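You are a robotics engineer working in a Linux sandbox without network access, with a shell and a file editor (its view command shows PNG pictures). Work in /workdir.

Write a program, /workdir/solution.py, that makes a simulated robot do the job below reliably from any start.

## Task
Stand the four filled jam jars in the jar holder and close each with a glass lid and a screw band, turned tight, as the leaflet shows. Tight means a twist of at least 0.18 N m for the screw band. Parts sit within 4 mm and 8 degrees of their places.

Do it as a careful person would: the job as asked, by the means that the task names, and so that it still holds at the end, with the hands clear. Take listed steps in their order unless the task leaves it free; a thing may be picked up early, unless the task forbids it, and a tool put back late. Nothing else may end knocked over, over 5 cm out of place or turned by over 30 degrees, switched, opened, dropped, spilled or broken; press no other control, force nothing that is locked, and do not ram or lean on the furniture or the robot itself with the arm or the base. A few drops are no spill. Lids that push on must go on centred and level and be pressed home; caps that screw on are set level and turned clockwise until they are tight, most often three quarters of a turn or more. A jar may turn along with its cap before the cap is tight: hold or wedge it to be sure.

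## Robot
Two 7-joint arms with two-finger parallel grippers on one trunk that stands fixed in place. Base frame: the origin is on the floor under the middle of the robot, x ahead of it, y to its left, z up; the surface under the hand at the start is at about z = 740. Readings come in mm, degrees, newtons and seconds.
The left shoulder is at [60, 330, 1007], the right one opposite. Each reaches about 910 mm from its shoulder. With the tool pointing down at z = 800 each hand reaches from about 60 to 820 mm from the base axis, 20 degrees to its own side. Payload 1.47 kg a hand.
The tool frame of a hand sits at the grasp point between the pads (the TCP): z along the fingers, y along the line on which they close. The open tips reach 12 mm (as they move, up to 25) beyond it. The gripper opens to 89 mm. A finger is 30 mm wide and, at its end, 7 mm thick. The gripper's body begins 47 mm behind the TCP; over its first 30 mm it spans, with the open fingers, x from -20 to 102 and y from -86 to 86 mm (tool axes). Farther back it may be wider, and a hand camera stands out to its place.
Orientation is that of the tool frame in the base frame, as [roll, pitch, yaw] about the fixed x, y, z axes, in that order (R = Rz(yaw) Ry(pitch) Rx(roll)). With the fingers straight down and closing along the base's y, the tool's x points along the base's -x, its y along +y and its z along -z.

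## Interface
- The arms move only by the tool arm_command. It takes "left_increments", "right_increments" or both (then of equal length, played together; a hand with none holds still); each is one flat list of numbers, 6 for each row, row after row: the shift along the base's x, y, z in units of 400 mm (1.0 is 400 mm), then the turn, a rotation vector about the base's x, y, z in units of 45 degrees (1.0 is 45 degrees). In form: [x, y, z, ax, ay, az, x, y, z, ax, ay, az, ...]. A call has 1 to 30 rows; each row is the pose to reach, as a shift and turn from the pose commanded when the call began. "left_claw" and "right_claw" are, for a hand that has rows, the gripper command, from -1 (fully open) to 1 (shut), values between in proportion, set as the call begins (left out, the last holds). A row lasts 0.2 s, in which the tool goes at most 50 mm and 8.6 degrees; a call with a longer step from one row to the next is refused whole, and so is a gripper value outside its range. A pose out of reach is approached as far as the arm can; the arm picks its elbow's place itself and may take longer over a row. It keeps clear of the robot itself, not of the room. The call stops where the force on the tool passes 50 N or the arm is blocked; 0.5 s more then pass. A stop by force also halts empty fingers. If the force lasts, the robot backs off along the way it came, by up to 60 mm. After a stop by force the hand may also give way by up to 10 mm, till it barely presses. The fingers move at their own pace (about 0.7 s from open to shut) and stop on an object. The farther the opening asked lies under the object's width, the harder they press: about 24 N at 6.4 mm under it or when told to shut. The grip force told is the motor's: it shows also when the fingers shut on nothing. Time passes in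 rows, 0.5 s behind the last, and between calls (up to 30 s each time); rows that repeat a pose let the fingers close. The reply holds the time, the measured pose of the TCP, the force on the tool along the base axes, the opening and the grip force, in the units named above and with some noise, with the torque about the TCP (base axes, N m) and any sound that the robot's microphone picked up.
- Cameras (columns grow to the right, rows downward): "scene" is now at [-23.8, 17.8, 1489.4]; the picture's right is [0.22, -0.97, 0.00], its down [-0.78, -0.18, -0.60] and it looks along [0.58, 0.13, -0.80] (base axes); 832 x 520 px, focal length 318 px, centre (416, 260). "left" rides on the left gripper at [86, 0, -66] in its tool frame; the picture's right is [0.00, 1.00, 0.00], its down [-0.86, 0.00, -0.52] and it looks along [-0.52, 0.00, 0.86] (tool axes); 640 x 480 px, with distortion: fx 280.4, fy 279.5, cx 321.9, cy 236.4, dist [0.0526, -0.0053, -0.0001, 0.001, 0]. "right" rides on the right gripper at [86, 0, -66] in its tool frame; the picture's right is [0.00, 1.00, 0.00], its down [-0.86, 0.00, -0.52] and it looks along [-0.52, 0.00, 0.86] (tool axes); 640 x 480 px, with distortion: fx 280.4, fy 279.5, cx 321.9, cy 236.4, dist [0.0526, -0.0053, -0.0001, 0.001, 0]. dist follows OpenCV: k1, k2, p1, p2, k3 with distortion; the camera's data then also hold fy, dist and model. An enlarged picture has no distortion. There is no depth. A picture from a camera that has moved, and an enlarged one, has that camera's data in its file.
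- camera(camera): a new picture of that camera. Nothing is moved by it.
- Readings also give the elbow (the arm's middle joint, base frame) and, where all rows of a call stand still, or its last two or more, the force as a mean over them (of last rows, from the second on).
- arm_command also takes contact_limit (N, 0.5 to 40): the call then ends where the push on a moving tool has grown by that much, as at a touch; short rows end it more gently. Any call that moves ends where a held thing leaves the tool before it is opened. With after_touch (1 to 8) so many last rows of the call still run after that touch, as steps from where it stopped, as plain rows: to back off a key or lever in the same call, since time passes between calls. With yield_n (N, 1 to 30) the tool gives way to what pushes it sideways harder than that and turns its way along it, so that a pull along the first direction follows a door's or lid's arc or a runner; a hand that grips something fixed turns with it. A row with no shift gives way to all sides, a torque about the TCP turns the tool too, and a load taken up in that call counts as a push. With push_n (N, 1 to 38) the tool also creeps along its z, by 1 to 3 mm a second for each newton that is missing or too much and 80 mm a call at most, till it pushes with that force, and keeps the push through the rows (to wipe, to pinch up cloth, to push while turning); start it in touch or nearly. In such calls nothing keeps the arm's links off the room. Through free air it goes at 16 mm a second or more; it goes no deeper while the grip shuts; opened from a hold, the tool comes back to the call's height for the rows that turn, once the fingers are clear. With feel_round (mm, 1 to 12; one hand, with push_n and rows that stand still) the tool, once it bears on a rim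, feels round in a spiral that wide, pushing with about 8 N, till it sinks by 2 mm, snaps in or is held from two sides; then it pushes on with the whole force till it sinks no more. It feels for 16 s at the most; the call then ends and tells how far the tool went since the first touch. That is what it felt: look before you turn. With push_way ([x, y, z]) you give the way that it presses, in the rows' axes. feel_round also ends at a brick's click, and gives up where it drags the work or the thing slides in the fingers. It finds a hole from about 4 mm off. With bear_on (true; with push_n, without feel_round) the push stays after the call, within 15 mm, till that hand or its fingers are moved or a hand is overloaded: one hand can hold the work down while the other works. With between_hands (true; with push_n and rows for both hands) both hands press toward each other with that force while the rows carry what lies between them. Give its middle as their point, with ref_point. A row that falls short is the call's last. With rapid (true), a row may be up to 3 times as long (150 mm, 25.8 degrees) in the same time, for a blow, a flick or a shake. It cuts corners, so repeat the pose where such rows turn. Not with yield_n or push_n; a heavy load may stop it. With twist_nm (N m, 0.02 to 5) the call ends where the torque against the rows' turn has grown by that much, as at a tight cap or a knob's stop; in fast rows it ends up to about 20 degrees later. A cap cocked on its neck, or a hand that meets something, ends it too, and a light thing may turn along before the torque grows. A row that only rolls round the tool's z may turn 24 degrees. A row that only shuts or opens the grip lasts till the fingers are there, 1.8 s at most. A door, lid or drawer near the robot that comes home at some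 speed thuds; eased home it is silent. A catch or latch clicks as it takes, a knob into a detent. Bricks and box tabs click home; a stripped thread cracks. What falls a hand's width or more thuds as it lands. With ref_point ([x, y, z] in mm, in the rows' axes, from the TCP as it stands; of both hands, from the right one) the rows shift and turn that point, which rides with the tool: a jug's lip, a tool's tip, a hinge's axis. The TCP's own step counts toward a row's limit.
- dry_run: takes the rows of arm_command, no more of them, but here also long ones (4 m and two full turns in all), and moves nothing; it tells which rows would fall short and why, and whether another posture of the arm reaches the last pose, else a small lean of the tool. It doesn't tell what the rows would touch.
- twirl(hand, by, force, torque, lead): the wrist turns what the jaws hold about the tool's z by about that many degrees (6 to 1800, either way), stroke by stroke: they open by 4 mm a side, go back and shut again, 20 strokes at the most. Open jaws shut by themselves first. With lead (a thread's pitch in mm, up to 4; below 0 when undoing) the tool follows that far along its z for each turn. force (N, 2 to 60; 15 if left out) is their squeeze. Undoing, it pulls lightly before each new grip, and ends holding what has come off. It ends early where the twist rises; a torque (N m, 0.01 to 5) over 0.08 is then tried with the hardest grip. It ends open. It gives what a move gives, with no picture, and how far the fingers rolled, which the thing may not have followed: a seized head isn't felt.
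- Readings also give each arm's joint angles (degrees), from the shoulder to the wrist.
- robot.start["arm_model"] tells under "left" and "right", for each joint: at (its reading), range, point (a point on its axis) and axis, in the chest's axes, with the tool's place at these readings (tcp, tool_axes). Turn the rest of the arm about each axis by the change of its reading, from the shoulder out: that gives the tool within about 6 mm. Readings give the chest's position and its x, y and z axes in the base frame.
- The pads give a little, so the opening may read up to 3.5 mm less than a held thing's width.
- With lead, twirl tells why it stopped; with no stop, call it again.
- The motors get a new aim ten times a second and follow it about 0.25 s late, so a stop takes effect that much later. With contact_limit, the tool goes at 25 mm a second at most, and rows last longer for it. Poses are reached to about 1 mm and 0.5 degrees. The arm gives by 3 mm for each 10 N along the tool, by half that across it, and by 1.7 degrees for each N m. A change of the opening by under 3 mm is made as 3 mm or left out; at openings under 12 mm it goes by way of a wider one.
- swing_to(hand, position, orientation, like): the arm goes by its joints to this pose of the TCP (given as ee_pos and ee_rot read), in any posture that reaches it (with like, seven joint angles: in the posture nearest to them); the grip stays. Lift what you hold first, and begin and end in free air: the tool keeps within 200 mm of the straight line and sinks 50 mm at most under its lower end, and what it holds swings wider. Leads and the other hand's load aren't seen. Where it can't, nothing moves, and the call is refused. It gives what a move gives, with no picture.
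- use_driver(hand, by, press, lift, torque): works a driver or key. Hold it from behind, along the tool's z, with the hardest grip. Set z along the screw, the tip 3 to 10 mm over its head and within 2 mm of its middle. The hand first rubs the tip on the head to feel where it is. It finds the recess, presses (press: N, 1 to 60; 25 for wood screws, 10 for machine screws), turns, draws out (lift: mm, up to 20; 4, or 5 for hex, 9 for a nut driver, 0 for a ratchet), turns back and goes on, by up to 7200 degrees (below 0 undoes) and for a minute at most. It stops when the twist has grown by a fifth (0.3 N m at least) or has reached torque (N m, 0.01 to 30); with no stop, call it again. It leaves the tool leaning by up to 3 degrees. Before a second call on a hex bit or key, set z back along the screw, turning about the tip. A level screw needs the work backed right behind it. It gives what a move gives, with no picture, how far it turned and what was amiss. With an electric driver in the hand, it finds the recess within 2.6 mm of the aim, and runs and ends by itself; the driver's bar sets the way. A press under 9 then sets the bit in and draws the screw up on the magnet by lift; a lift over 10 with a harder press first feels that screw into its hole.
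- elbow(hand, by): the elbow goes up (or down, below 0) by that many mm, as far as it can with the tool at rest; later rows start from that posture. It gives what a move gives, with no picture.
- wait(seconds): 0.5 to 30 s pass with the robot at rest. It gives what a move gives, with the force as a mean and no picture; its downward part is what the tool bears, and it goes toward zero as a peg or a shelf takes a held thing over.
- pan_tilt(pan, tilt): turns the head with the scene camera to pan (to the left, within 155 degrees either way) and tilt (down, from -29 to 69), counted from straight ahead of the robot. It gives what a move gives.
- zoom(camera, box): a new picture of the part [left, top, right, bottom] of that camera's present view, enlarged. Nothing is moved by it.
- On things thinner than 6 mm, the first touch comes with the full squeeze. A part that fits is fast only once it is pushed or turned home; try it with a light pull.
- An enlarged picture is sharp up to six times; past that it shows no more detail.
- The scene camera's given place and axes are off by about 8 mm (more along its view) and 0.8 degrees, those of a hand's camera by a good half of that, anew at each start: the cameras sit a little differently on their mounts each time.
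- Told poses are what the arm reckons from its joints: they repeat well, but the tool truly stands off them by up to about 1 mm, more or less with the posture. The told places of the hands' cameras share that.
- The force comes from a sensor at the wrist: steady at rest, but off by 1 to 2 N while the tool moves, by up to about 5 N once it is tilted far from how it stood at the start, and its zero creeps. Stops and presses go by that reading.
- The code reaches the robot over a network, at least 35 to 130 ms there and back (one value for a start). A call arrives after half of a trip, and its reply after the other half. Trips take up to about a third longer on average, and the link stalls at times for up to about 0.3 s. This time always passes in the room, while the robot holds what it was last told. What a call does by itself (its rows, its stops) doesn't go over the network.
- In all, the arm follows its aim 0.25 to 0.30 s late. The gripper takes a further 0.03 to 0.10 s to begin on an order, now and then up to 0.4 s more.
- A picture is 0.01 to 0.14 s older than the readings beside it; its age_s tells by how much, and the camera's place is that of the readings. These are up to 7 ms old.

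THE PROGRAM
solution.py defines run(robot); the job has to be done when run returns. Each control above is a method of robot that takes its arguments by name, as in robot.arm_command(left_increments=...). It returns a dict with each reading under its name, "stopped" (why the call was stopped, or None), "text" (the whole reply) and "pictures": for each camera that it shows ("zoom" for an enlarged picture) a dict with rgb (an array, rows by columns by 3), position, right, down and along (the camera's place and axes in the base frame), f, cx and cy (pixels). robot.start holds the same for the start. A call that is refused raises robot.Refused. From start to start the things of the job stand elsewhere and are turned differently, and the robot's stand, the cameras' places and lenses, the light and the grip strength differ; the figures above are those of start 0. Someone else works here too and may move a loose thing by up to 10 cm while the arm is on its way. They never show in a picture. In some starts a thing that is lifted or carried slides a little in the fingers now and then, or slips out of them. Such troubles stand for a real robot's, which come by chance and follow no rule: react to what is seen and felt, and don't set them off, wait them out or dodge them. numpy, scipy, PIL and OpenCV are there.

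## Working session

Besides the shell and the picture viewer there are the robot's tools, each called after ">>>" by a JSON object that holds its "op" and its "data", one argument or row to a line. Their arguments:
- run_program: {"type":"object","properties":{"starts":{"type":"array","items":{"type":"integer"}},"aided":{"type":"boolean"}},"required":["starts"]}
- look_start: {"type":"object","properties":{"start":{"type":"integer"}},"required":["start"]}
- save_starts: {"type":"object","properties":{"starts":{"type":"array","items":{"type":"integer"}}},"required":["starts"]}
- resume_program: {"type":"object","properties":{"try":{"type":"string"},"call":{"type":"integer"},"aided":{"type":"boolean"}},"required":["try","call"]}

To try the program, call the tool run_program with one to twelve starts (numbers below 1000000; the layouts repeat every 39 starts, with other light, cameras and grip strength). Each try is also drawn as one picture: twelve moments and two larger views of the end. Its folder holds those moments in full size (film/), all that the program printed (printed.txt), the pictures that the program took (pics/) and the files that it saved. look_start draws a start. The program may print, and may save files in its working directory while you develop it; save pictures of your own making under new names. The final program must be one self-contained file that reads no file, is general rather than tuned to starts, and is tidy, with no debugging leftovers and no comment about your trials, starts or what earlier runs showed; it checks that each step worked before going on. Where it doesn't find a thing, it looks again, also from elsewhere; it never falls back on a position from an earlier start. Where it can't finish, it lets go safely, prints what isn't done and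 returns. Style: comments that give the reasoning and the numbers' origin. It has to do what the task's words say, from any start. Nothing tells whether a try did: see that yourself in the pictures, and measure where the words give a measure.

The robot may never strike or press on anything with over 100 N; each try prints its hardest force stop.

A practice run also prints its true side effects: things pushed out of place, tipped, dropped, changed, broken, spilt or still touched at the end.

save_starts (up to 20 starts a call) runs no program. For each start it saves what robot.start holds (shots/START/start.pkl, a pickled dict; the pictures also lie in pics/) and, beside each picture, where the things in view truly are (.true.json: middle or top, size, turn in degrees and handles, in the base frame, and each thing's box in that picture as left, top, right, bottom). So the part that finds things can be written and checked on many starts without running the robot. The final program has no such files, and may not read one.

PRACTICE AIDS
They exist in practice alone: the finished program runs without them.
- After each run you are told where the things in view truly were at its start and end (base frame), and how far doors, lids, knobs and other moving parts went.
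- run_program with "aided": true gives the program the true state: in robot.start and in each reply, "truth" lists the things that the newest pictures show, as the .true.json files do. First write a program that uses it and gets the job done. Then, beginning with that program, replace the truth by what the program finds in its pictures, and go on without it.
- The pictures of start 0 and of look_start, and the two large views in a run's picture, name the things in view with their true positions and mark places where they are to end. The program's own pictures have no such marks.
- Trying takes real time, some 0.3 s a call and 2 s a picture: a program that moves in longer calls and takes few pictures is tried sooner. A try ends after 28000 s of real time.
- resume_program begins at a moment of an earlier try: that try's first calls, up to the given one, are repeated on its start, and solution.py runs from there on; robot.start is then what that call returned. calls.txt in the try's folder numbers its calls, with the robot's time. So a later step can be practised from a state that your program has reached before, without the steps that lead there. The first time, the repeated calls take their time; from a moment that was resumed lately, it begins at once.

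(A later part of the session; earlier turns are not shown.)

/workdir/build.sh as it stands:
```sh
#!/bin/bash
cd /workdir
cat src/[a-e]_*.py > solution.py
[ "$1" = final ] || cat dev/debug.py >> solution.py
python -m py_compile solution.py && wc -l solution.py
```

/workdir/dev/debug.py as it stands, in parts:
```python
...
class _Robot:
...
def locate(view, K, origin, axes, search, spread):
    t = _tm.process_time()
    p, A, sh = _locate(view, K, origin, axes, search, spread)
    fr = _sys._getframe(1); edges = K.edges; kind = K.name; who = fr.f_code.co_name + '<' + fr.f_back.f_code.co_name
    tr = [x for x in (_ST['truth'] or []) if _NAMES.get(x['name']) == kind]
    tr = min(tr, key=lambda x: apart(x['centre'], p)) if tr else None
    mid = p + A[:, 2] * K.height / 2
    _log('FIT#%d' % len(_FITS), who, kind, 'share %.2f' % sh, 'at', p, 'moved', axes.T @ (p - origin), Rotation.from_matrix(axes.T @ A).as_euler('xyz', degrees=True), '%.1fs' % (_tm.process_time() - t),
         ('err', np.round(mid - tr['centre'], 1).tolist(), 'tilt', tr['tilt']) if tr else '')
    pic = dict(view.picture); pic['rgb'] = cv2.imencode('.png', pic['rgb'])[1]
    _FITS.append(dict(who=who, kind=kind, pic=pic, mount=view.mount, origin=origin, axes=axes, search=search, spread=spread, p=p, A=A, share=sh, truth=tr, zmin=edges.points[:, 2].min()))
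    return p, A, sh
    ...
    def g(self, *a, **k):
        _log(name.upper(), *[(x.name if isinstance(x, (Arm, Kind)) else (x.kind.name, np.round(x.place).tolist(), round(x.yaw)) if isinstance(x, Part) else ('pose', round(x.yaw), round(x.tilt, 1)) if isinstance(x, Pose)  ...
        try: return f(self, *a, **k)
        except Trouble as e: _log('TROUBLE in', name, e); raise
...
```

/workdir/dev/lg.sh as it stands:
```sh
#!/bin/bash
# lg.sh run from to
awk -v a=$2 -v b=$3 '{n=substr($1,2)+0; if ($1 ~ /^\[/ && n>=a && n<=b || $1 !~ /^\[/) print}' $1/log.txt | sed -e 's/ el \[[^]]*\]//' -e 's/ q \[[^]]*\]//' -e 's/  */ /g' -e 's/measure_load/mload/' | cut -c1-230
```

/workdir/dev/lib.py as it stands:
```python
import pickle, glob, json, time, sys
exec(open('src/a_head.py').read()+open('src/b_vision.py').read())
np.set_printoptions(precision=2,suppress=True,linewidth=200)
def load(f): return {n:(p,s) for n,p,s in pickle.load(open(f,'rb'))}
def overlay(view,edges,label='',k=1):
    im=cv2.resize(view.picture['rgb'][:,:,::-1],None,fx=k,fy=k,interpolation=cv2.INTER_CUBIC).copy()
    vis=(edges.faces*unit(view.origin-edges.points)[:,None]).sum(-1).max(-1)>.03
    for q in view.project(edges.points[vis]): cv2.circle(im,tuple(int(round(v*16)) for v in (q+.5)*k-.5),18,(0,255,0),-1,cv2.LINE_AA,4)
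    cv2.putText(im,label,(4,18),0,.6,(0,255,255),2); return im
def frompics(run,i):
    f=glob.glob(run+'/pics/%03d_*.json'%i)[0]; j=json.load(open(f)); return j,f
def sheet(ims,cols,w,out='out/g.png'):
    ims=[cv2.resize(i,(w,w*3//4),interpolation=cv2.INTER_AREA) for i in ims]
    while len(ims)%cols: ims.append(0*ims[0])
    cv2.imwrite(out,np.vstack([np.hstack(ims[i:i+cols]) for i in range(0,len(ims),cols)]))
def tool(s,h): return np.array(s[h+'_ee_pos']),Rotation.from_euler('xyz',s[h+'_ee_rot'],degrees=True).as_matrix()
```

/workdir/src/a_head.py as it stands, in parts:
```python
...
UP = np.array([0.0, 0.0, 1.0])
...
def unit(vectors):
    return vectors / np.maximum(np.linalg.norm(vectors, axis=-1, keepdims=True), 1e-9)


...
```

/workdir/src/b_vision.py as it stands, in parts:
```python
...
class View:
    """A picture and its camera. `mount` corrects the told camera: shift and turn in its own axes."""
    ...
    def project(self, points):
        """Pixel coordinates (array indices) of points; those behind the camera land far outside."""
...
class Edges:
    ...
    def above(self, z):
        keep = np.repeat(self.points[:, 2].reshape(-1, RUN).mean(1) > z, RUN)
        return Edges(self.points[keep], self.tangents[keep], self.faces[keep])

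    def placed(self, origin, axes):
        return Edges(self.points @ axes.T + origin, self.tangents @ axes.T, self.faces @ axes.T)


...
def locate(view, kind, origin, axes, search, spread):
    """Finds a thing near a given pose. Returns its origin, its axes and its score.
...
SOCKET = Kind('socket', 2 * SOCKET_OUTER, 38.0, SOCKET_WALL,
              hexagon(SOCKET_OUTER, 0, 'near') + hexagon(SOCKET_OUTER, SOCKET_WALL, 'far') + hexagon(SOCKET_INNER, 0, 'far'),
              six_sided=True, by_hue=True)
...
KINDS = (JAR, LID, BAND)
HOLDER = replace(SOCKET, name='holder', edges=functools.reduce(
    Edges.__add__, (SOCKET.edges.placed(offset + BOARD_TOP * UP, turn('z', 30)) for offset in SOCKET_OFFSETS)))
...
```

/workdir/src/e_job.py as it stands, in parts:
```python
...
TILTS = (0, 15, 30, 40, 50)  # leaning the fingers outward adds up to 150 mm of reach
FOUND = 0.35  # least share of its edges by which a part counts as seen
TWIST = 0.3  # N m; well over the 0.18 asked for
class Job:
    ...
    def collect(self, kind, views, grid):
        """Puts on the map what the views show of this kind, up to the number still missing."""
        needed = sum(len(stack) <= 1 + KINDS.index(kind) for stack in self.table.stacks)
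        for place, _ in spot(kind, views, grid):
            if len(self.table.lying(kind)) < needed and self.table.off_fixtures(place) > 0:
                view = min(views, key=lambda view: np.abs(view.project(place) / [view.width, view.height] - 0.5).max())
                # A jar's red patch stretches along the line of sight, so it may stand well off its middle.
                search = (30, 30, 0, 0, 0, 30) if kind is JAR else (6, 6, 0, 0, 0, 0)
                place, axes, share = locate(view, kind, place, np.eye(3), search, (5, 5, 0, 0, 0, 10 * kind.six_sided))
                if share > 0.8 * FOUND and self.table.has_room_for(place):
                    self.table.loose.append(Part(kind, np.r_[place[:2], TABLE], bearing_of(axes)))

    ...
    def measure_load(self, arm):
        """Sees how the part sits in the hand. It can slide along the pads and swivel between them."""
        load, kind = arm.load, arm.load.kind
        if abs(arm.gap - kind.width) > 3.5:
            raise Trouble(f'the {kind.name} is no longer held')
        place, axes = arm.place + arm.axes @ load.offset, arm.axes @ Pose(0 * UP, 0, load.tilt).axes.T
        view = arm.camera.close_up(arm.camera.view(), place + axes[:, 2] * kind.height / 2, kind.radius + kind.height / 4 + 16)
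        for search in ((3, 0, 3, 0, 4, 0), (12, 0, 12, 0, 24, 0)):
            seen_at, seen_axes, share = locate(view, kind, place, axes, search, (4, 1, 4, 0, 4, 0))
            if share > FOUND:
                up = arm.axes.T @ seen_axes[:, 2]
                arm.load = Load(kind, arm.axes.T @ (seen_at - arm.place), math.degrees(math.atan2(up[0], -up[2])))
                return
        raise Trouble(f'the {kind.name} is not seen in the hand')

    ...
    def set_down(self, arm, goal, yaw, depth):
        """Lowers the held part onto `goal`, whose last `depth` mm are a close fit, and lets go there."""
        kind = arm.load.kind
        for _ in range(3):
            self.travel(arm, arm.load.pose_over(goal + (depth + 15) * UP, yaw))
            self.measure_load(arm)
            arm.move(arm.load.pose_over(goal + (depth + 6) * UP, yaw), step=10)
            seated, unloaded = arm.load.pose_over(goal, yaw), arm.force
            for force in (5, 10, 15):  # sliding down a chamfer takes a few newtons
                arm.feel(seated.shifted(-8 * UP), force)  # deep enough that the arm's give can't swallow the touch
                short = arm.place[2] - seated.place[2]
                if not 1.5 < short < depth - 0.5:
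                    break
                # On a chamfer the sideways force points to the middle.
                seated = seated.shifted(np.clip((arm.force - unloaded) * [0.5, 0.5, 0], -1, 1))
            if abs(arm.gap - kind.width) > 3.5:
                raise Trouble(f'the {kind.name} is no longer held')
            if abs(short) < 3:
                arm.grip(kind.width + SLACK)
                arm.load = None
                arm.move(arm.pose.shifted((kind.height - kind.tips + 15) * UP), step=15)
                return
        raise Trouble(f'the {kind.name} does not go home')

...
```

```bash
cd /workdir; grep -n -m3 TROUBLE runs/017_start9/log.txt | cut -c1-100; n=$(grep -m1 TROUBLE runs/017_start9/log.txt | sed 's/^\[\([0-9]*\).*/\1/'); dev/lg.sh runs/017_start9 $((n-16)) $((n+22)) | cut -c1-200
```

```text
92:[93] TROUBLE in pick the left arm was stopped in row 5 (left hand): the held thing left the tool;
149:[153] TROUBLE in pick the fingers met something beside a jar
158:[160] TROUBLE in pick the fingers met something beside a jar
[78] FIT#28 mload<set_down jar share 0.71 at [616.2 80.7 786.9] moved [ 0.4 0.9 -1. ] [-0. -0.2 -0. ] 0.2s ('err', [0.2, -1.4, -0.1], 'tilt', 0)
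[79] arm_c l [615.9 80.1 827.6] [180. 0.1 90. ] F [-0.1, -0.2, -1.9] gap 52.1 t 111.4 
[80] arm_c l [615.9 79.2 803. ] [-179.9 0.1 90. ] F [0.1, 0.1, -2.2] gap 52.1 t 114.5 lim 5 stopped in row 13 (left hand): the force on the tool changed by as much as was asked; the commanded pose now
[81] arm_c l [616. 79.1 803.1] [180. 0.1 90. ] F [0.2, 0.3, -0.2] gap 63.7 t 115.8 
[82] arm_c l [616.6 79.6 866.3] [180. 0.1 90. ] F [0.0, 0.1, -0.2] gap 63.7 t 117.4 
[84] FIT#29 measure<put_on jar share 0.80 at [616.2 79.7 754.3] moved [ 0. -0.4 0.3] [-0.1 0.1 -0.2] 0.2s ('err', [0.3, -1.2, 0.3], 'tilt', 0)
[84] PICK left ('jar', [346.0, 330.0, 740.0], 12) ('pose', 132, 0)
[85] arm_c l [616.2 79.6 900.3] [180. 0.1 90. ] F [-0.1, 0.0, 0.0] gap 63.7 t 118.9 
[86] arm_c l [345.9 329.4 898.7] [180. 0.2 131.8] F [-0.1, -0.1, -0.2] gap 63.7 t 121.9 
[87] arm_c l [346.4 329.7 847.2] [-179.6 -0.2 131.9] F [0.2, -0.1, -0.3] gap 63.7 t 123.0 
[89] FIT#30 measure<reach_round jar share 0.76 at [347.2 329.9 740. ] moved [ 1.3 0.1 -0. ] [-0.1 -0.1 0.1] 0.3s ('err', [0.1, -1.0, -0.0], 'tilt', 0)
[90] arm_c l [347. 329.4 841. ] [179.6 -0.1 131.8] F [-0.3, 0.0, -0.3] gap 63.7 t 124.3 
[91] arm_c l [346.8 330.3 788.5] [-179.7 -0.2 131.9] F [-0.2, 0.0, 0.1] gap 63.7 t 127.8 lim 4 
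[92] arm_c l [347. 330.2 788.6] [180. 0.1 131.9] F [0.0, 0.1, 0.0] gap 52.1 t 129.5 
[93] arm_c l [346.8 330.4 900.6] [180. 0.1 132. ] F [0.3, 0.0, 0.3] gap 28.1 t 131.2 stopped in row 5 (left hand): the held thing left the tool; the commanded pose is now the measured one 
[93] TROUBLE in pick the left arm was stopped in row 5 (left hand): the held thing left the tool; the commanded pose is now the measured one
[93] RECOVER
[93] PICK left ('jar', [414.0, 27.0, 740.0], -4) ('pose', 56, 0)
[94] arm_c l [346.7 330.2 900.5] [-180. 0.1 131.9] F [-0.1, 0.4, -0.1] gap 64.0 t 132.7 
[95] arm_c l [414.5 26.8 899.7] [-179.7 -0.1 56.1] F [0.0, 0.1, 0.2] gap 64.0 t 135.6 
[96] arm_c l [414. 27.5 846.1] [179.9 0. 55.6] F [-0.1, 0.5, -0.3] gap 64.0 t 136.6 
[98] FIT#31 measure<reach_round jar share 0.75 at [414.7 26.9 740.5] moved [ 0.5 -0.2 0.5] [-0.2 0.2 0. ] 0.3s ('err', [0.8, -0.9, 0.5], 'tilt', 0)
[99] arm_c l [415.3 26.7 842.4] [179.8 0. 56.1] F [-0.3, 0.2, 0.0] gap 64.0 t 137.9 
[100] arm_c l [414.8 27.1 788.4] [179.8 0. 55.6] F [-0.3, 0.2, 0.1] gap 64.0 t 141.4 lim 4 
[101] arm_c l [414.6 27.2 788.5] [179.7 0.1 55.6] F [-0.3, 0.2, 0.1] gap 52.1 t 142.8 
[102] arm_c l [413.6 27.3 899.4] [-179.8 0.3 55.7] F [0.1, -0.2, -2.9] gap 52.1 t 144.4 
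[104] FIT#32 mload<pick jar share 0.77 at [413.7 26. 851.2] moved [-0.6 -1. 0.3] [0. 0.4 0. ] 0.2s ('err', [0.1, -0.7, 0.2], 'tilt', 1)
[104] PUT_ON left [524.0, -12.0, 754.0] ('pose', 30, 0.4)
[105] arm_c l [477.2 -38.3 900. ] [-179.9 -0.7 30.4] F [0.2, -0.2, -3.0] gap 52.1 t 146.2 
[107] FIT#33 measure<put_on socket share 0.80 at [524.1 -11.7 753.9] moved [-0.3 0. -0.1] [ 0.1 0.8 -0.1] 0.1s 
[107] SET_DOWN left [524.1, -11.7, 754.0] 
[108] arm_c l [524.3 -10.8 900.1] [179.9 -0.1 29.9] F [-0.3, 0.0, -2.5] gap 52.1 t 147.6 
[109] arm_c l [524.1 -10.2 834.5] [-179.8 -0.5 29.9] F [-0.1, 0.0, -2.9] gap 52.1 t 148.8 
[111] FIT#34 mload<set_down jar share 0.72 at [524.7 -10.6 786.8] moved [0.6 0.2 0.5] [-0. -0.3 0. ] 0.2s ('err', [0.5, -0.8, -0.2], 'tilt', 1)
[112] arm_c l [523.4 -11.1 827.1] [179.6 -0.3 29.9] F [-0.3, 0.1, -2.1] gap 52.1 t 150.0 
[113] arm_c l [523.9 -11.4 802.4] [-179.6 -0.1 29.9] F [-0.3, 0.1, -1.9] gap 52.1 t 153.2 lim 5 stopped in row 13 (left hand): the force on the tool changed by as much as was asked; the commanded pose
[114] arm_c l [523.9 -11.4 802.5] [-179.6 -0.1 29.9] F [-0.3, 0.4, 0.0] gap 63.7 t 154.4 
[115] arm_c l [524.1 -11.1 865.7] [-180. 0.2 29.9] F [0.1, 0.1, -0.5] gap 63.7 t 156.0 
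```

View /workdir/runs/017_start9/film.png

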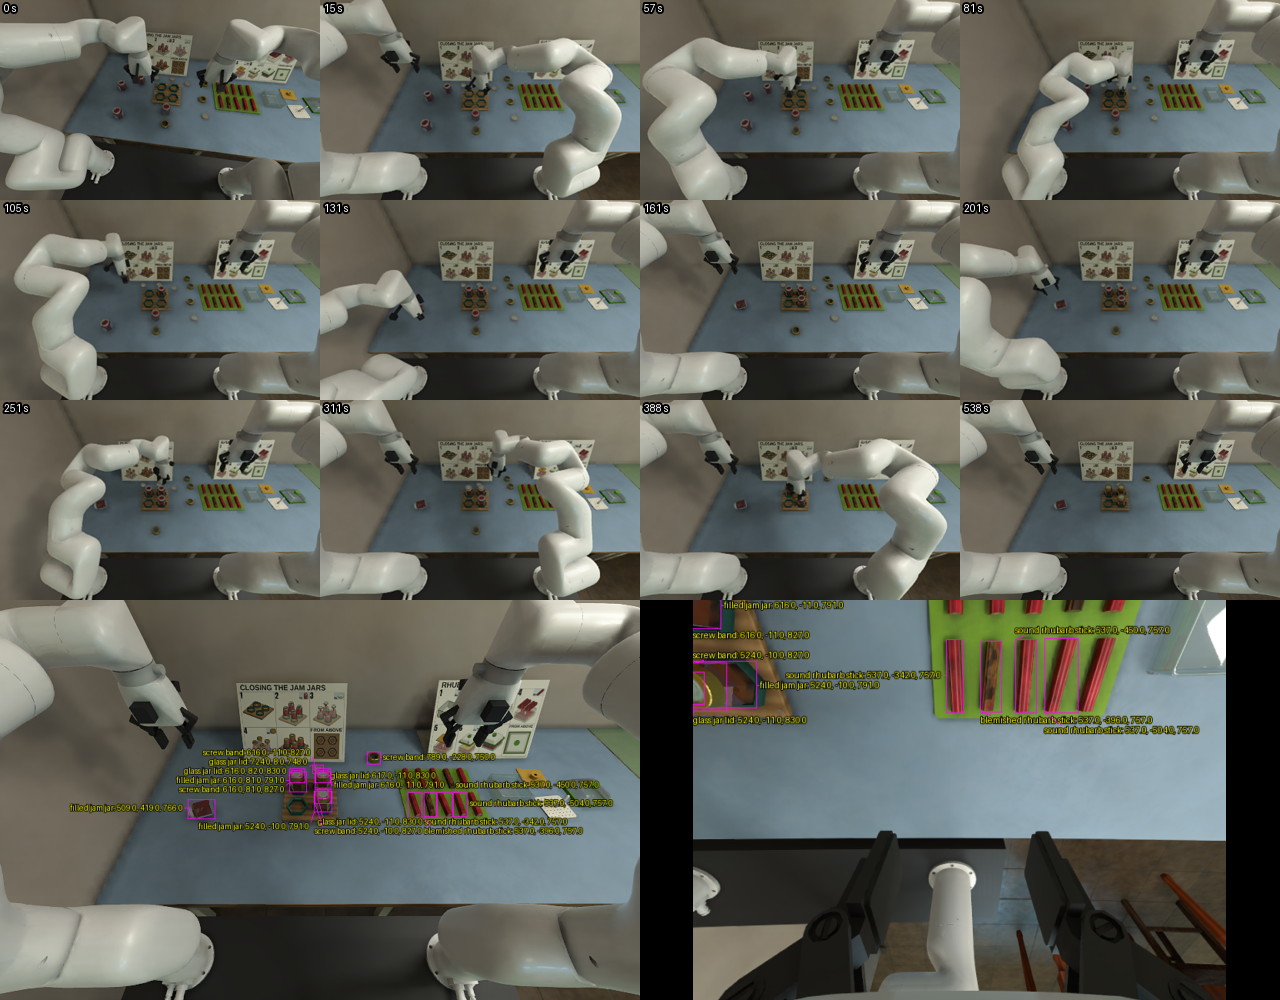

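```bash
cd /workdir && n=$(grep -m1 TROUBLE runs/017_start15/log.txt | sed 's/^\[\([0-9]*\).*/\1/'); dev/lg.sh runs/017_start15 $((n-36)) $((n-8)) | cut -c1-150; cat > dev/stat.py <<'E'
exec(open('dev/lib.py').read())
import collections
S=collections.defaultdict(list)
for run in sys.argv[1:]:
    for i,f in enumerate(pickle.load(open(run+'/fits.pkl','rb'))):
        if f['truth']:
            K={k.name:k for k in KINDS}[f['kind']]
            e=f['p']+f['A'][:,2]*K.height/2-f['truth']['centre']
            d=unit((f['p']-np.array(f['pic']['position']))*[1,1,0])
            mv=f['axes'].T@(f['p']-f['origin']); rot=Rotation.from_matrix(f['axes'].T@f['A']).as_rotvec(degrees=True)
            S[f['kind'],f['who']].append([e@d,np.cross(d,e)[2],e[2],np.degrees(np.arccos(min(1,f['A'][2,2]))),f['share']])
            if np.linalg.norm(e)>3.5 or f['share']<.62 or (f['who'].startswith('measure_load') and (np.linalg.norm(mv)>3 or np.linalg.norm(rot)>3)): print(run[5:],i,f['kind'],f['who'],e.round(1),mv.round(1),rot.round(1),round(f['share'],2),f['truth']['tilt'])
for k in sorted(S):
    a=np.array(S[k]); print(k,len(a),'med',np.median(a,0),'sd',a.std(0)[:3],'minshare %.2f'%a[:,4].min())
E
python dev/stat.py runs/017_*
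```

```text
[130] arm_c l [522.9 -18.3 899. ] [ 179.9 -0.5 -150. ] F [0.0, 0.0, -0.3] gap 63.6 t 172.7 
[131] swing l [ 479.8 350. 1100.7] [-180. 0.1 0.2] F [0.4, 0.0, -0.2] gap 63.6 t 175.5 
[132] arm_c r [ 441.5 -313.1 899.8] [179.9 0.1 77.8] F [-0.4, 0.1, -0.4] gap 55.8 t 178.3 
[133] arm_c r [ 441.7 -313. 789.1] [-179.8 0.1 77.6] F [0.0, -0.1, 0.0] gap 55.8 t 179.7 
[135] FIT#39 measure<reach_round lid share 0.73 at [ 444.4 -312. 740.2] moved [2.5 1.2 0.2] [-0.3 0. 0. ] 0.2s ('err', [1.4, 1.1, -0.0], 'tilt', 0)
[136] arm_c r [ 445.4 -312.2 784.8] [-179.9 0.1 77.2] F [-0.1, 0.3, 0.0] gap 55.8 t 180.9 
[137] arm_c r [ 443.8 -311.9 766.9] [179.8 -0.5 77.7] F [-0.4, 0.0, 0.1] gap 55.8 t 182.5 lim 4 
[138] arm_c r [ 444. -311.8 767. ] [179.6 -0.5 77.6] F [-1.1, -0.1, 2.7] gap 44.1 t 184.2 
[139] arm_c r [ 443.5 -312.3 899.8] [-179.9 -0.3 77.6] F [0.0, 0.1, -0.6] gap 44.1 t 186.1 
[141] FIT#40 mload<pick lid share 0.74 at [ 443.6 -313.2 871.7] moved [-0.7 -0.4 -1.1] [0. 3. 0.] 0.2s ('err', [0.7, 0.1, -1.6], 'tilt', 1)
[141] PUT_ON right [617.0, -110.0, 754.0] ('pose', 97, 3.0)
[142] arm_c r [ 623.6 -164.8 900.1] [-179.9 -2.9 96.2] F [-0.2, 0.5, -0.8] gap 44.1 t 188.4 
[144] FIT#41 measure<put_on jar share 0.82 at [ 618. -108.6 755.1] moved [1.6 1.1 1.1] [ 0.7 -1. -10.1] 0.2s ('err', [1.5, 1.7, 1.0], 'tilt', 0)
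[144] SET_DOWN right [618.0, -108.6, 822.0] 
[145] arm_c r [ 617. -108.9 899.4] [-179.9 -2.9 96.7] F [-0.3, 0.1, -0.6] gap 44.1 t 189.8 
[146] arm_c r [ 618. -110.4 871.1] [179.9 -3.5 96.8] F [-0.4, 0.6, -0.4] gap 44.1 t 190.8 
[148] FIT#42 mload<set_down lid share 0.76 at [ 618.2 -108.6 844.2] moved [1.1 0. 1.2] [-0. -2.5 -0. ] 0.2s ('err', [1.2, 2.0, -0.0], 'tilt', 3)
[149] arm_c r [ 617.6 -108.7 860.8] [179.9 -0.3 96.6] F [-0.2, 0.4, -0.5] gap 44.1 t 192.2 
[150] arm_c r [ 617.6 -107.9 852.1] [179.9 -0.3 96.6] F [0.0, 0.1, -0.3] gap 43.7 t 194.0 lim 5 stopped in row 6 (right hand): the force on the tool c
[151] arm_c r [ 617.6 -108.3 851.8] [-179.5 -0.4 96.1] F [-0.7, 0.1, 0.7] gap 43.7 t 195.5 lim 10 stopped in row 5 (right hand): the force on the tool
[152] arm_c r [ 617.5 -108.5 852.1] [179.8 -0.8 96.6] F [-1.1, 0.3, 0.2] gap 43.7 t 197.4 lim 15 stopped in row 5 (right hand): the force on the tool 
[153] arm_c r [ 617.9 -109.8 869.3] [180. -0.2 96.7] F [0.0, 0.4, -0.3] gap 43.7 t 198.4 
[155] FIT#43 mload<set_down lid share 0.77 at [ 618.3 -110.8 843.7] moved [-1.3 0.1 1.3] [-0. -1.1 0. ] 0.1s ('err', [0.3, 2.1, 1.4], 'tilt', 1)
[156] arm_c r [ 617.9 -107.5 860.4] [180. 0.3 96.1] F [-0.1, 0.3, -0.1] gap 43.7 t 199.5 
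[157] arm_c r [ 617.2 -107.3 851.9] [180. 0.2 96.2] F [0.0, 0.1, 0.2] gap 43.7 t 201.4 lim 5 stopped in row 7 (right hand): the force on the tool chan
[158] arm_c r [ 617.4 -106.9 851.8] [-179.8 0.8 96.7] F [-0.4, 0.0, 0.4] gap 43.7 t 202.7 lim 10 stopped in row 4 (right hand): the force on the tool 
017_start1 18 jar collect<prepare [1.6 3.7 0. ] [13.1  7.7  0. ] [ 0.   0.  -1.8] 0.82 0
017_start1 79 band measure<reach_round [ 0.6 -0.2 -5.3] [-1.5 -0.7 -4.5] [ 0.1 -1.   0. ] 0.88 0
017_start1 81 band measure<reach_round [ 0.9 -0.3 -5.3] [ 0.  -0.1 -4.5] [ 0.4 -1.2  0. ] 0.89 0
017_start1 83 band measure<reach_round [ 0.6 -1.  -5.3] [ 0.9 -0.6 -4.5] [ 0.5 -0.9  0. ] 0.9 0
017_start1 85 band measure<reach_round [ 1.4 -0.8 -5.3] [-1.  -1.1 -4.5] [ 0.  -1.2  0. ] 0.9 0
017_start15 22 jar measure_load<set_down [1.  1.3 0.5] [ 0.2  0.3 -4.9] [-0.  -0.3  0. ] 0.72 0
017_start15 32 jar measure_load<set_down [-0.9 -0.4 -0.4] [ 0.4  0.5 -4.7] [ 0.  -0.2 -0. ] 0.79 0
017_start15 37 jar measure_load<set_down [-0.9 -0.6 -0. ] [ 0.3  0.3 -3.3] [-0.  0. -0.] 0.77 0
017_start15 40 lid measure_load<pick [ 0.7  0.1 -1.6] [-0.7 -0.4 -1.1] [0. 3. 0.] 0.74 1
017_start15 74 band measure_load<set_down [1.  1.3 0.1] [-1.1  0.1 -4.2] [-0.   0.1  0. ] 0.9 0
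017_start15 86 band measure<reach_round [ 1.4  1.3 -5.3] [ 0.1  0.2 -4.5] [ 0.1 -1.   0. ] 0.86 0
017_start15 88 band measure<reach_round [ 1.   0.6 -5.3] [-0.3 -0.8 -4.5] [ 0.1 -1.1  0. ] 0.88 0
017_start15 90 band measure<reach_round [ 0.6  1.3 -5.3] [-0.   0.1 -4.5] [ 0.4 -0.7  0. ] 0.88 0
017_start15 92 band measure<reach_round [ 0.8  0.6 -5.3] [-0.2  0.  -4.5] [-0.1 -1.1 -0. ] 0.89 0
017_start2 29 jar measure<reach_round [-47.8  19.3   0.9] [ 5.8 -8.9  1. ] [-0.2  2.5 -1.9] 0.24 0
017_start2 36 jar collect<<lambda> [ 12.4   3.1 -14. ] [15.9  1.6  0. ] [  0.    0.  -29.4] 0.78 0
017_start2 83 band measure<reach_round [-1.2 -0.2 -5.3] [-1.6  0.1 -4.5] [ 0.1 -0.7  0. ] 0.88 0
017_start2 85 band measure<reach_round [-0.3  0.9 -5.3] [ 0.4  0.7 -4.5] [-0.  -1.3 -0. ] 0.88 0
017_start2 87 band measure<reach_round [ 0.4  0.4 -5.3] [-0.2  0.1 -4.5] [ 0.4 -0.7  0. ] 0.9 0
017_start2 89 band measure<reach_round [-0.4 -0.6 -5.3] [-0.2 -0.  -4.5] [-1.2  0.1  0. ] 0.87 0
017_start3 20 jar measure_load<pick [ 0.5 -0.  -0.1] [-0.7 -0.2  1.3] [ 0.   0.7 -0. ] 0.59 0
017_start3 22 jar measure_load<set_down [-0.2 -1.1  0.1] [-0.2  0.5 -1.9] [-0.  -0.5  0. ] 0.62 1
017_start3 79 band measure<reach_round [ 1.1 -0.2 -5.3] [-0.9  0.3 -4.5] [-0.2 -0.6 -0. ] 0.88 0
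017_start3 81 band measure<reach_round [ 1.   1.2 -5.3] [ 0.6 -0.1 -4.5] [-0.1 -1.2 -0. ] 0.88 0
017_start3 83 band measure<reach_round [ 1.5  0.  -5.3] [-0.3  0.  -4.5] [ 0.2 -1.   0. ] 0.89 0
017_start3 85 band measure<reach_round [ 1.5 -1.9 -5.3] [ 1.4 -0.8 -4.5] [ 0.7 -0.   0. ] 0.81 0
017_start4 39 lid measure<reach_round [-55.6 -20.2   2.5] [-8.5 10.   2.7] [-0.8  0.2  0. ] 0.16 0
017_start4 55 lid measure_load<set_down [1.3 0.7 2.7] [ 0.4 -0.4  3.1] [0.  6.7 0. ] 0.78 1
017_start4 56 lid measure_load<set_down [ 1.2 -0.2  0.5] [ 0.9  0.2 -2. ] [-0.  -7.1  0. ] 0.78 8
017_start4 59 lid measure_load<pick [ 2.5 -1.   2.3] [ 1.2 -0.6  2.8] [-0.  -1.8  0. ] 0.78 1
017_start4 61 lid measure_load<set_down [2.5 0.3 3.5] [-1.3 -0.1  1.3] [0.  7.5 0. ] 0.76 2
017_start4 62 lid measure_load<set_down [1.9 0.7 2.3] [ 2.  -0.1 -1.8] [-0. -7.  0.] 0.77 3
017_start4 84 band measure<reach_round [ 0.1 -0.5 -5.3] [-0.4 -0.6 -4.5] [-1.3 -0.1 -0. ] 0.84 0
017_start4 86 band measure<reach_round [-0.1 -0.8 -5.3] [-0.6  0.3 -4.5] [-1.1  0.2  0. ] 0.86 0
017_start4 88 band measure<reach_round [ 1.3 -0.6 -5.3] [-0.5 -0.2 -4.5] [-0.3 -1.  -0. ] 0.89 0
017_start4 90 band measure<reach_round [ 2.6  0.  -5.3] [ 0.8 -0.9 -4.5] [-0.2 -1.2 -0. ] 0.91 0
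017_start5 37 jar measure_load<set_down [ 1.2  0.8 -0.6] [ 0.5  0.1 -5.9] [ 0. -0. -0.] 0.74 0
017_start5 39 lid measure<reach_round [11.4 86.2 -0.3] [10.6 18.1  0. ] [-0.3  0.4  0. ] 0.35 0
017_start5 45 lid measure<reach_round [ 14.3 101.6  -0.1] [3.7 7.6 0.2] [ 0.8  1.3 -0. ] 0.32 0
017_start5 82 band measure<reach_round [-0.5 -1.  -5.3] [ 0.4 -0.5 -4.5] [ 0.4 -0.6  0. ] 0.88 0
017_start5 84 band measure<reach_round [-0.2 -0.9 -5.3] [-0.1  0.3 -4.5] [ 0.5 -1.1  0. ] 0.89 0
017_start5 86 band measure<reach_round [-0.3 -1.4 -5.3] [-1.9  0.3 -4.5] [ 0.3 -0.8  0. ] 0.89 0
017_start5 88 band measure<reach_round [ 0.3 -0.9 -5.3] [-1.7  1.  -4.5] [ 0.2 -1.1  0. ] 0.9 0
017_start8 20 jar measure_load<pick [0.3 0.6 1. ] [-0.   0.7  1.9] [-0.   1.2 -0. ] 0.57 0
017_start8 22 jar measure_load<set_down [-0.5  0.5 -0.6] [ 0.6  0.2 -2.6] [ 0.  -0.9 -0. ] 0.59 1
017_start8 69 band measure<reach_round [-0.2  0.1 -5.3] [-0.2 -0.  -4.5] [ 0.1 -0.8  0. ] 0.87 0
017_start8 71 band measure<reach_round [-0.3  1.  -5.3] [ 0.1 -0.1 -4.5] [ 0.2 -0.6  0. ] 0.89 0
017_start8 73 band measure<reach_round [-0.7 -1.4 -5.3] [-0.  -0.1 -4.5] [-1.2  0.3  0. ] 0.85 0
017_start9 22 jar measure_load<set_down [-0.  -0.4  3.2] [-1.6  0.5 -2.7] [-0.   4.3  0. ] 0.6 1
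017_start9 23 jar measure_load<set_down [ 0.  -0.4  0.1] [ 2.1 -0.3 -2.7] [ 0.  -3.6 -0. ] 0.73 4
017_start9 36 jar collect<<lambda> [-8.  -7.1 11. ] [-0.5  4.4  0. ] [  0.    0.  -10.7] 0.42 90
017_start9 37 jar measure<reach_round [ 1.7 -4.1 11.3] [9.1 4.  0.3] [ -1.1  -0.3 -13.8] 0.28 90
017_start9 38 jar collect<scan [12.1  6.7 11. ] [ 0.1 21.3  0. ] [  0.    0.  -22.4] 0.48 90
017_start9 39 jar measure<reach_round [ 6.2  9.8 11. ] [-8.5  0.4  0. ] [ 0.2  3.  16.3] 0.36 90
017_start9 40 jar measure<reach_round [ 8.3  7.5 11. ] [ 4.3 -2.9  0. ] [-0.7 -0.2 -8.6] 0.38 90
017_start9 41 jar measure<reach_round [ 9.8 12.9 11. ] [0.9 6.1 0. ] [  0.3  -1.6 -10.7] 0.37 90
017_start9 42 jar measure<reach_round [19.6 14.8 11. ] [5.4 5.6 0. ] [-0.   2.5  0.9] 0.37 90
017_start9 43 jar measure<reach_round [19.6 15.3 11. ] [0.8 0.2 0. ] [-0.4  1.  -1.1] 0.39 90
017_start9 44 jar measure<reach_round [22.2 16.2 11. ] [0.9 1.3 0. ] [-0.8  1.4  1.9] 0.39 90
017_start9 45 jar measure<reach_round [20.6 15.3 11. ] [-0.  -2.2  0. ] [ -1.8  -0.5 -15.1] 0.4 90
017_start9 46 jar measure<reach_round [24.1 11.9 11. ] [4.  0.6 0. ] [-0.   0.5 12.7] 0.36 90
017_start9 47 jar measure<reach_round [23.  14.2 11. ] [-2.   1.8  0. ] [0.4 0.4 8.8] 0.39 90
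017_start9 48 jar measure<reach_round [23.  16.6 11. ] [-1.3  0.7  0. ] [-2.2  1.3 -4.5] 0.4 90
017_start9 49 jar measure<reach_round [22.2 18.  11. ] [-1.7  1.7  0. ] [ -1.4   1.7 -13.3] 0.38 90
017_start9 50 jar measure<reach_round [22.5 13.8 11. ] [ 2.9 -2.1  0. ] [0.3 1.3 3. ] 0.39 90
017_start9 51 jar measure<reach_round [21.3 13.3 11. ] [-1.3 -1.4  0. ] [-0.2  2.   0.3] 0.38 90
017_start9 83 band measure<reach_round [-0.2 -0.2 -5.3] [ 0.2  0.1 -4.5] [-0.8 -0.6 -0. ] 0.83 0
017_start9 85 band measure<reach_round [-0.8 -0.1 -5.3] [ 0.   1.1 -4.5] [ 0.3 -0.8  0. ] 0.89 0
017_start9 87 band measure<reach_round [-1.2  0.2 -5.3] [ 0.1  0.4 -4.5] [ 0.3 -0.9  0. ] 0.92 0
('band', 'collect<prepare') 32 med [ 0.32 -0.38  0.25  0.    0.85] sd [0.95 1.   0.  ] minshare 0.84
('band', 'measure<put_on') 30 med [-0.47  0.1  -0.75  1.16  0.85] sd [0.78 0.93 0.  ] minshare 0.81
('band', 'measure<reach_round') 60 med [-0.41  0.23 -2.5   0.99  0.87] sd [0.85 0.8  2.75] minshare 0.81
('band', 'measure<tighten') 30 med [-1.31  0.05  0.68  1.19  0.84] sd [0.8  0.58 0.28] minshare 0.81
('band', 'measure_load<pick') 30 med [ 0.33 -0.31  0.35  0.55  0.87] sd [0.84 0.85 0.35] minshare 0.78
('band', 'measure_load<set_down') 30 med [0.07 0.08 0.08 0.24 0.87] sd [0.86 0.88 0.38] minshare 0.83
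('jar', 'collect<<lambda>') 3 med [-0.67  0.55  0.    0.    0.78] sd [ 9.61  0.62 10.23] minshare 0.42
('jar', 'collect<prepare') 32 med [-0.22  0.15  0.    0.    0.79] sd [1.39 0.91 0.  ] minshare 0.73
('jar', 'collect<scan') 2 med [-5.63 -3.05  5.5   0.    0.6 ] sd [6.53 3.55 5.5 ] minshare 0.48
('jar', 'measure<put_on') 62 med [-0.47  0.37 -0.    0.38  0.83] sd [0.94 0.9  0.  ] minshare 0.74
('jar', 'measure<reach_round') 47 med [-0.75 -0.01 -0.    0.36  0.74] sd [12.03  3.93  5.02] minshare 0.24
('jar', 'measure_load<pick') 31 med [-0.05  0.41 -0.19  0.31  0.73] sd [0.75 0.89 0.42] minshare 0.57
('jar', 'measure_load<set_down') 32 med [ 0.04  0.25 -0.11  0.27  0.72] sd [0.88 0.77 0.67] minshare 0.59
('lid', 'collect<prepare') 32 med [-0.54 -0.32 -0.25  0.    0.72] sd [0.86 1.07 0.  ] minshare 0.70
('lid', 'collect<scan') 2 med [-1.34  1.38 -0.25  0.    0.75] sd [0.1  0.96 0.  ] minshare 0.74
('lid', 'measure<put_on') 60 med [-0.62  0.31 -0.25  0.89  0.77] sd [0.79 0.93 0.  ] minshare 0.68
('lid', 'measure<reach_round') 34 med [-0.52  0.4  -0.25  0.42  0.75] sd [14.77 19.56  0.46] minshare 0.16
('lid', 'measure_load<pick') 31 med [-0.19  0.24 -0.18  0.69  0.76] sd [1.01 0.83 0.96] minshare 0.73
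('lid', 'measure_load<set_down') 38 med [-0.44  0.76  0.11  0.56  0.76] sd [1.01 0.89 1.04] minshare 0.74
```

```bash
cd /workdir && sed -i 's/p=p, A=A,/p=p.copy(), A=A,/; s/origin=origin, axes=axes/origin=origin.copy(), axes=axes/' dev/debug.py && cat > dev/show.py <<'E'
exec(open('dev/lib.py').read())
K={k.name:k for k in (SOCKET,HOLDER)+KINDS}
def getview(f):
    p=dict(f['pic']); p['rgb']=cv2.imdecode(p['rgb'],1); return View(p,f['mount'])
ims=[]
for a in sys.argv[3:]:
    if not a.isdigit(): F=pickle.load(open('runs/'+a+'/fits.pkl','rb')); continue
    i=int(a); f=F[i]; e=K[f['kind']].edges; e=(e.above(20) if f['zmin']>10 and f['kind']=='jar' else e).placed(f['p'],f['A']); v=getview(f)
    im=overlay(v,e,'',k=1)
    if f['who'].startswith('collect'):
        k=5; im=overlay(v,e,'',k=k); c=((v.project(f['p']+K[f['kind']].height/2*UP))*k).astype(int)+400
        im=cv2.copyMakeBorder(im,400,400,400,400,0)[c[1]-240:c[1]+240,c[0]-320:c[0]+320].copy()
    cv2.putText(im,'%d %s %.2f'%(i,f['who'],f['share']),(4,18),0,.6,(0,255,255),2); ims.append(im)
sheet(ims,int(sys.argv[1]),int(sys.argv[2]))
E
python dev/show.py 3 620 017_start15 41 017_start4 55 61 017_start9 22 39 017_start8 20
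```

```text
(no output)
```

View /workdir/out/g.png

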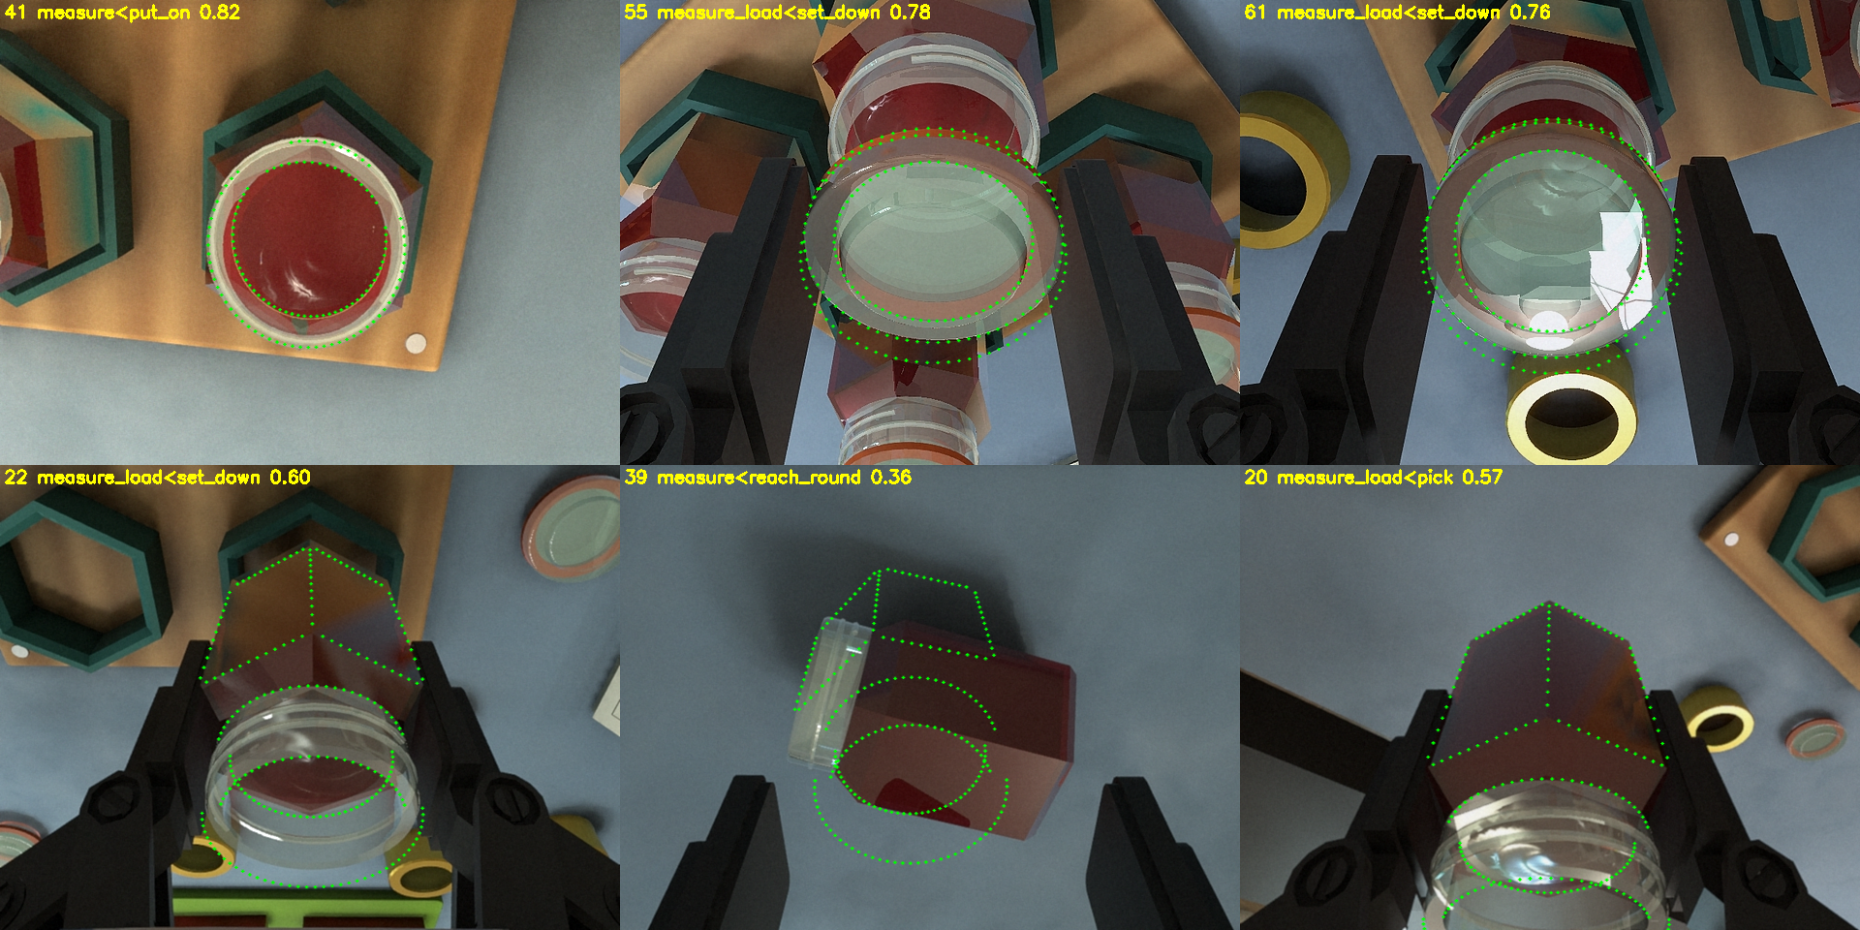

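```bash
cd /workdir && sed -n 90,95p runs/017_start9/calls.txt; cat > solution.py <<'E'
import numpy as np
def run(robot):
    print(robot.start['t'], robot.start['left_ee_pos'], robot.start['left_finger_gap'])
    z=900-robot.start['left_ee_pos'][2]
    r=robot.arm_command(left_increments=[v for i in range(1,6) for v in (0,0,z*i/5/400,0,0,0)])
    print(r['t'],r['stopped'],r['left_finger_gap'],[ (k,v) for k,v in r.items() if 'sound' in k or 'heard' in k])
    for i in range(4):
        r=robot.camera(camera='left' if i%2==0 else 'scene')
        print(r['t'],[(x['centre'],x['tilt']) for x in r['truth'] if 'jam jar' in x['name'] and x['centre'][1]>200])
E
```

```text
90 124.3 s arm_command
91 127.8 s arm_command
92 129.5 s arm_command
93 131.2 s arm_command
94 132.7 s arm_command
95 135.6 s arm_command
```

>>> {"op": "resume_program", "data": {
  "try": "runs/017_start9",
  "call": 92,
  "aided": true
}}

```text
start 9: the program crashed; ended at 131 s after 2 calls; force stops 0; side effects: none; picture: runs/018_start9/film.png
truly, at the start (base frame, mm): filled jam jar middle [654.0, 246.0, 777.0], turned 104.0 degrees; glass jar lid middle [724.0, 8.0, 748.0], turned -66.0 degrees; filled jam jar middle [347.0, 331.0, 777.0], turned 72.0 degrees; glass jar lid middle [413.0, -231.0, 748.0], turned -114.0 degrees; filled jam jar middle [578.0, 374.0, 777.0], turned 47.0 degrees; glass jar lid middle [686.0, -112.0, 748.0], turned 39.0 degrees; filled jam jar middle [414.0, 28.0, 777.0], turned -124.0 degrees; glass jar lid middle [718.0, 136.0, 748.0], turned 38.0 degrees; screw band middle [545.0, -220.0, 750.0], turned 42.0 degrees; screw band middle [322.0, 25.0, 750.0], turned -10.0 degrees; screw band middle [698.0, -245.0, 750.0], turned -16.0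 degrees; screw band middle [789.0, -228.0, 750.0], turned 142.0 degrees; sound rhubarb stick middle [537.0, -342.0, 757.0], turned 3.0 degrees; blemished rhubarb stick middle [537.0, -396.0, 757.0], turned -2.0 degrees; sound rhubarb stick middle [663.0, -342.0, 757.0], turned 0.0 degrees; sound rhubarb stick middle [537.0, -450.0, 757.0], turned 4.0 degrees
truly, at the end (base frame, mm): filled jam jar middle [616.0, 81.0, 791.0], turned 90.0 degrees; glass jar lid middle [724.0, 8.0, 748.0], turned -66.0 degrees; filled jam jar middle [485.0, 426.0, 772.0], turned 26.0 degrees; glass jar lid middle [413.0, -231.0, 748.0], turned -114.0 degrees; filled jam jar middle [616.0, -11.0, 791.0], turned 30.0 degrees; glass jar lid middle [686.0, -112.0, 748.0], turned 39.0 degrees; filled jam jar middle [414.0, 28.0, 777.0], turned -124.0 degrees; glass jar lid middle [718.0, 136.0, 748.0], turned 38.0 degrees; screw band middle [545.0, -220.0, 750.0], turned 42.0 degrees; screw band middle [322.0, 25.0, 750.0], turned -10.0 degrees; screw band middle [698.0, -245.0, 750.0], turned -16.0 degrees; screw band middle [789.0, -228.0, 750.0], turned 142.0 degrees; sound rhubarb stick middle [537.0, -342.0, 757.0], turned 3.0 degrees; blemished rhubarb stick middle [537.0, -396.0, 757.0], turned -2.0 degrees; sound rhubarb stick middle [537.0, -450.0, 757.0], turned 4.0 degrees; sound rhubarb stick middle [537.0, -504.0, 757.0], turned -3.0 degrees
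129.5 [347.1, 330.3, 788.5] 52.1
131.2 stopped in row 5 (left hand): the held thing left the tool; the commanded pose is now the measured one 28.1 []
Traceback (most recent call last):
  File "solution.py", line 9, in run
    print(r['t'],[(x['centre'],x['tilt']) for x in r['truth'] if 'jam jar' in x['name'] and x['centre'][1]>200])
          ~^^^^^
KeyError: 't'
```

```bash
cd /workdir && python - <<'E'
s=open('src/e_job.py').read()
s=s.replace("FOUND = 0.35  # least share of its edges by which a part counts as seen","FOUND = 0.55  # least score of a fit: a part scores 0.6 to 0.9, clutter up to 0.5")
s=s.replace("share > 0.8 * FOUND and","share > FOUND and")
s=s.replace("""        for search in ((3, 0, 3, 0, 4, 0), (12, 0, 12, 0, 24, 0)):
            seen_at, seen_axes, share = locate(view, kind.edges, place, axes, search, (4, 1, 4, 0, 4, 0))
""","XX")
s=s.replace("""        for search in ((3, 0, 3, 0, 4, 0), (12, 0, 12, 0, 24, 0)):
            seen_at, seen_axes, share = locate(view, kind, place, axes, search, (4, 1, 4, 0, 4, 0))
""","""        # Clutter behind the part can mimic a small swivel, so one is looked for only if a slide doesn't explain the picture.
        for search, swivel in (((4, 0, 8, 0, 0, 0), 0), ((12, 0, 16, 0, 24, 0), 4)):
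            seen_at, seen_axes, share = locate(view, kind, place, axes, search, (4, 1, 4, 0, swivel, 0))
""")
assert 'XX' not in s and 'swivel, 0' in s
s=s.replace("            if abs(short) < 3:\n","            if abs(short) < 4:  # a fingertip may meet the jar's rim just before the lid does; the lid is guided by then\n")
open('src/e_job.py','w').write(s)
E
./build.sh; ls runs/017_start8/pics | head -16 | tr '\n' ' '; python - <<'E'
import cv2,numpy as np
I=[cv2.imread('/workdir/runs/017_start8/pics/%03d_zoom.png'%i) for i in (5,6,7,8)]
cv2.imwrite('/workdir/out/g.png',np.vstack([np.hstack([I[3],I[2]]),np.hstack([I[1],I[0]])]))
E
```

```text
1094 solution.py
000_left.json 000_left.png 000_right.json 000_right.png 000_scene.json 000_scene.png 005_scene.json 005_scene.png 006_zoom.json 006_zoom.png 007_zoom.json 007_zoom.png 008_zoom.json 008_zoom.png 009_zoom.json 009_zoom.png [ WARN:0@0.006] global loadsave.cpp:275 findDecoder imread_('/workdir/runs/017_start8/pics/005_zoom.png'): can't open/read file: check file path/integrity
Traceback (most recent call last):
  File "<stdin>", line 3, in <module>
ValueError: all the input arrays must have same number of dimensions, but the array at index 0 has 3 dimension(s) and the array at index 1 has 1 dimension(s)
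```

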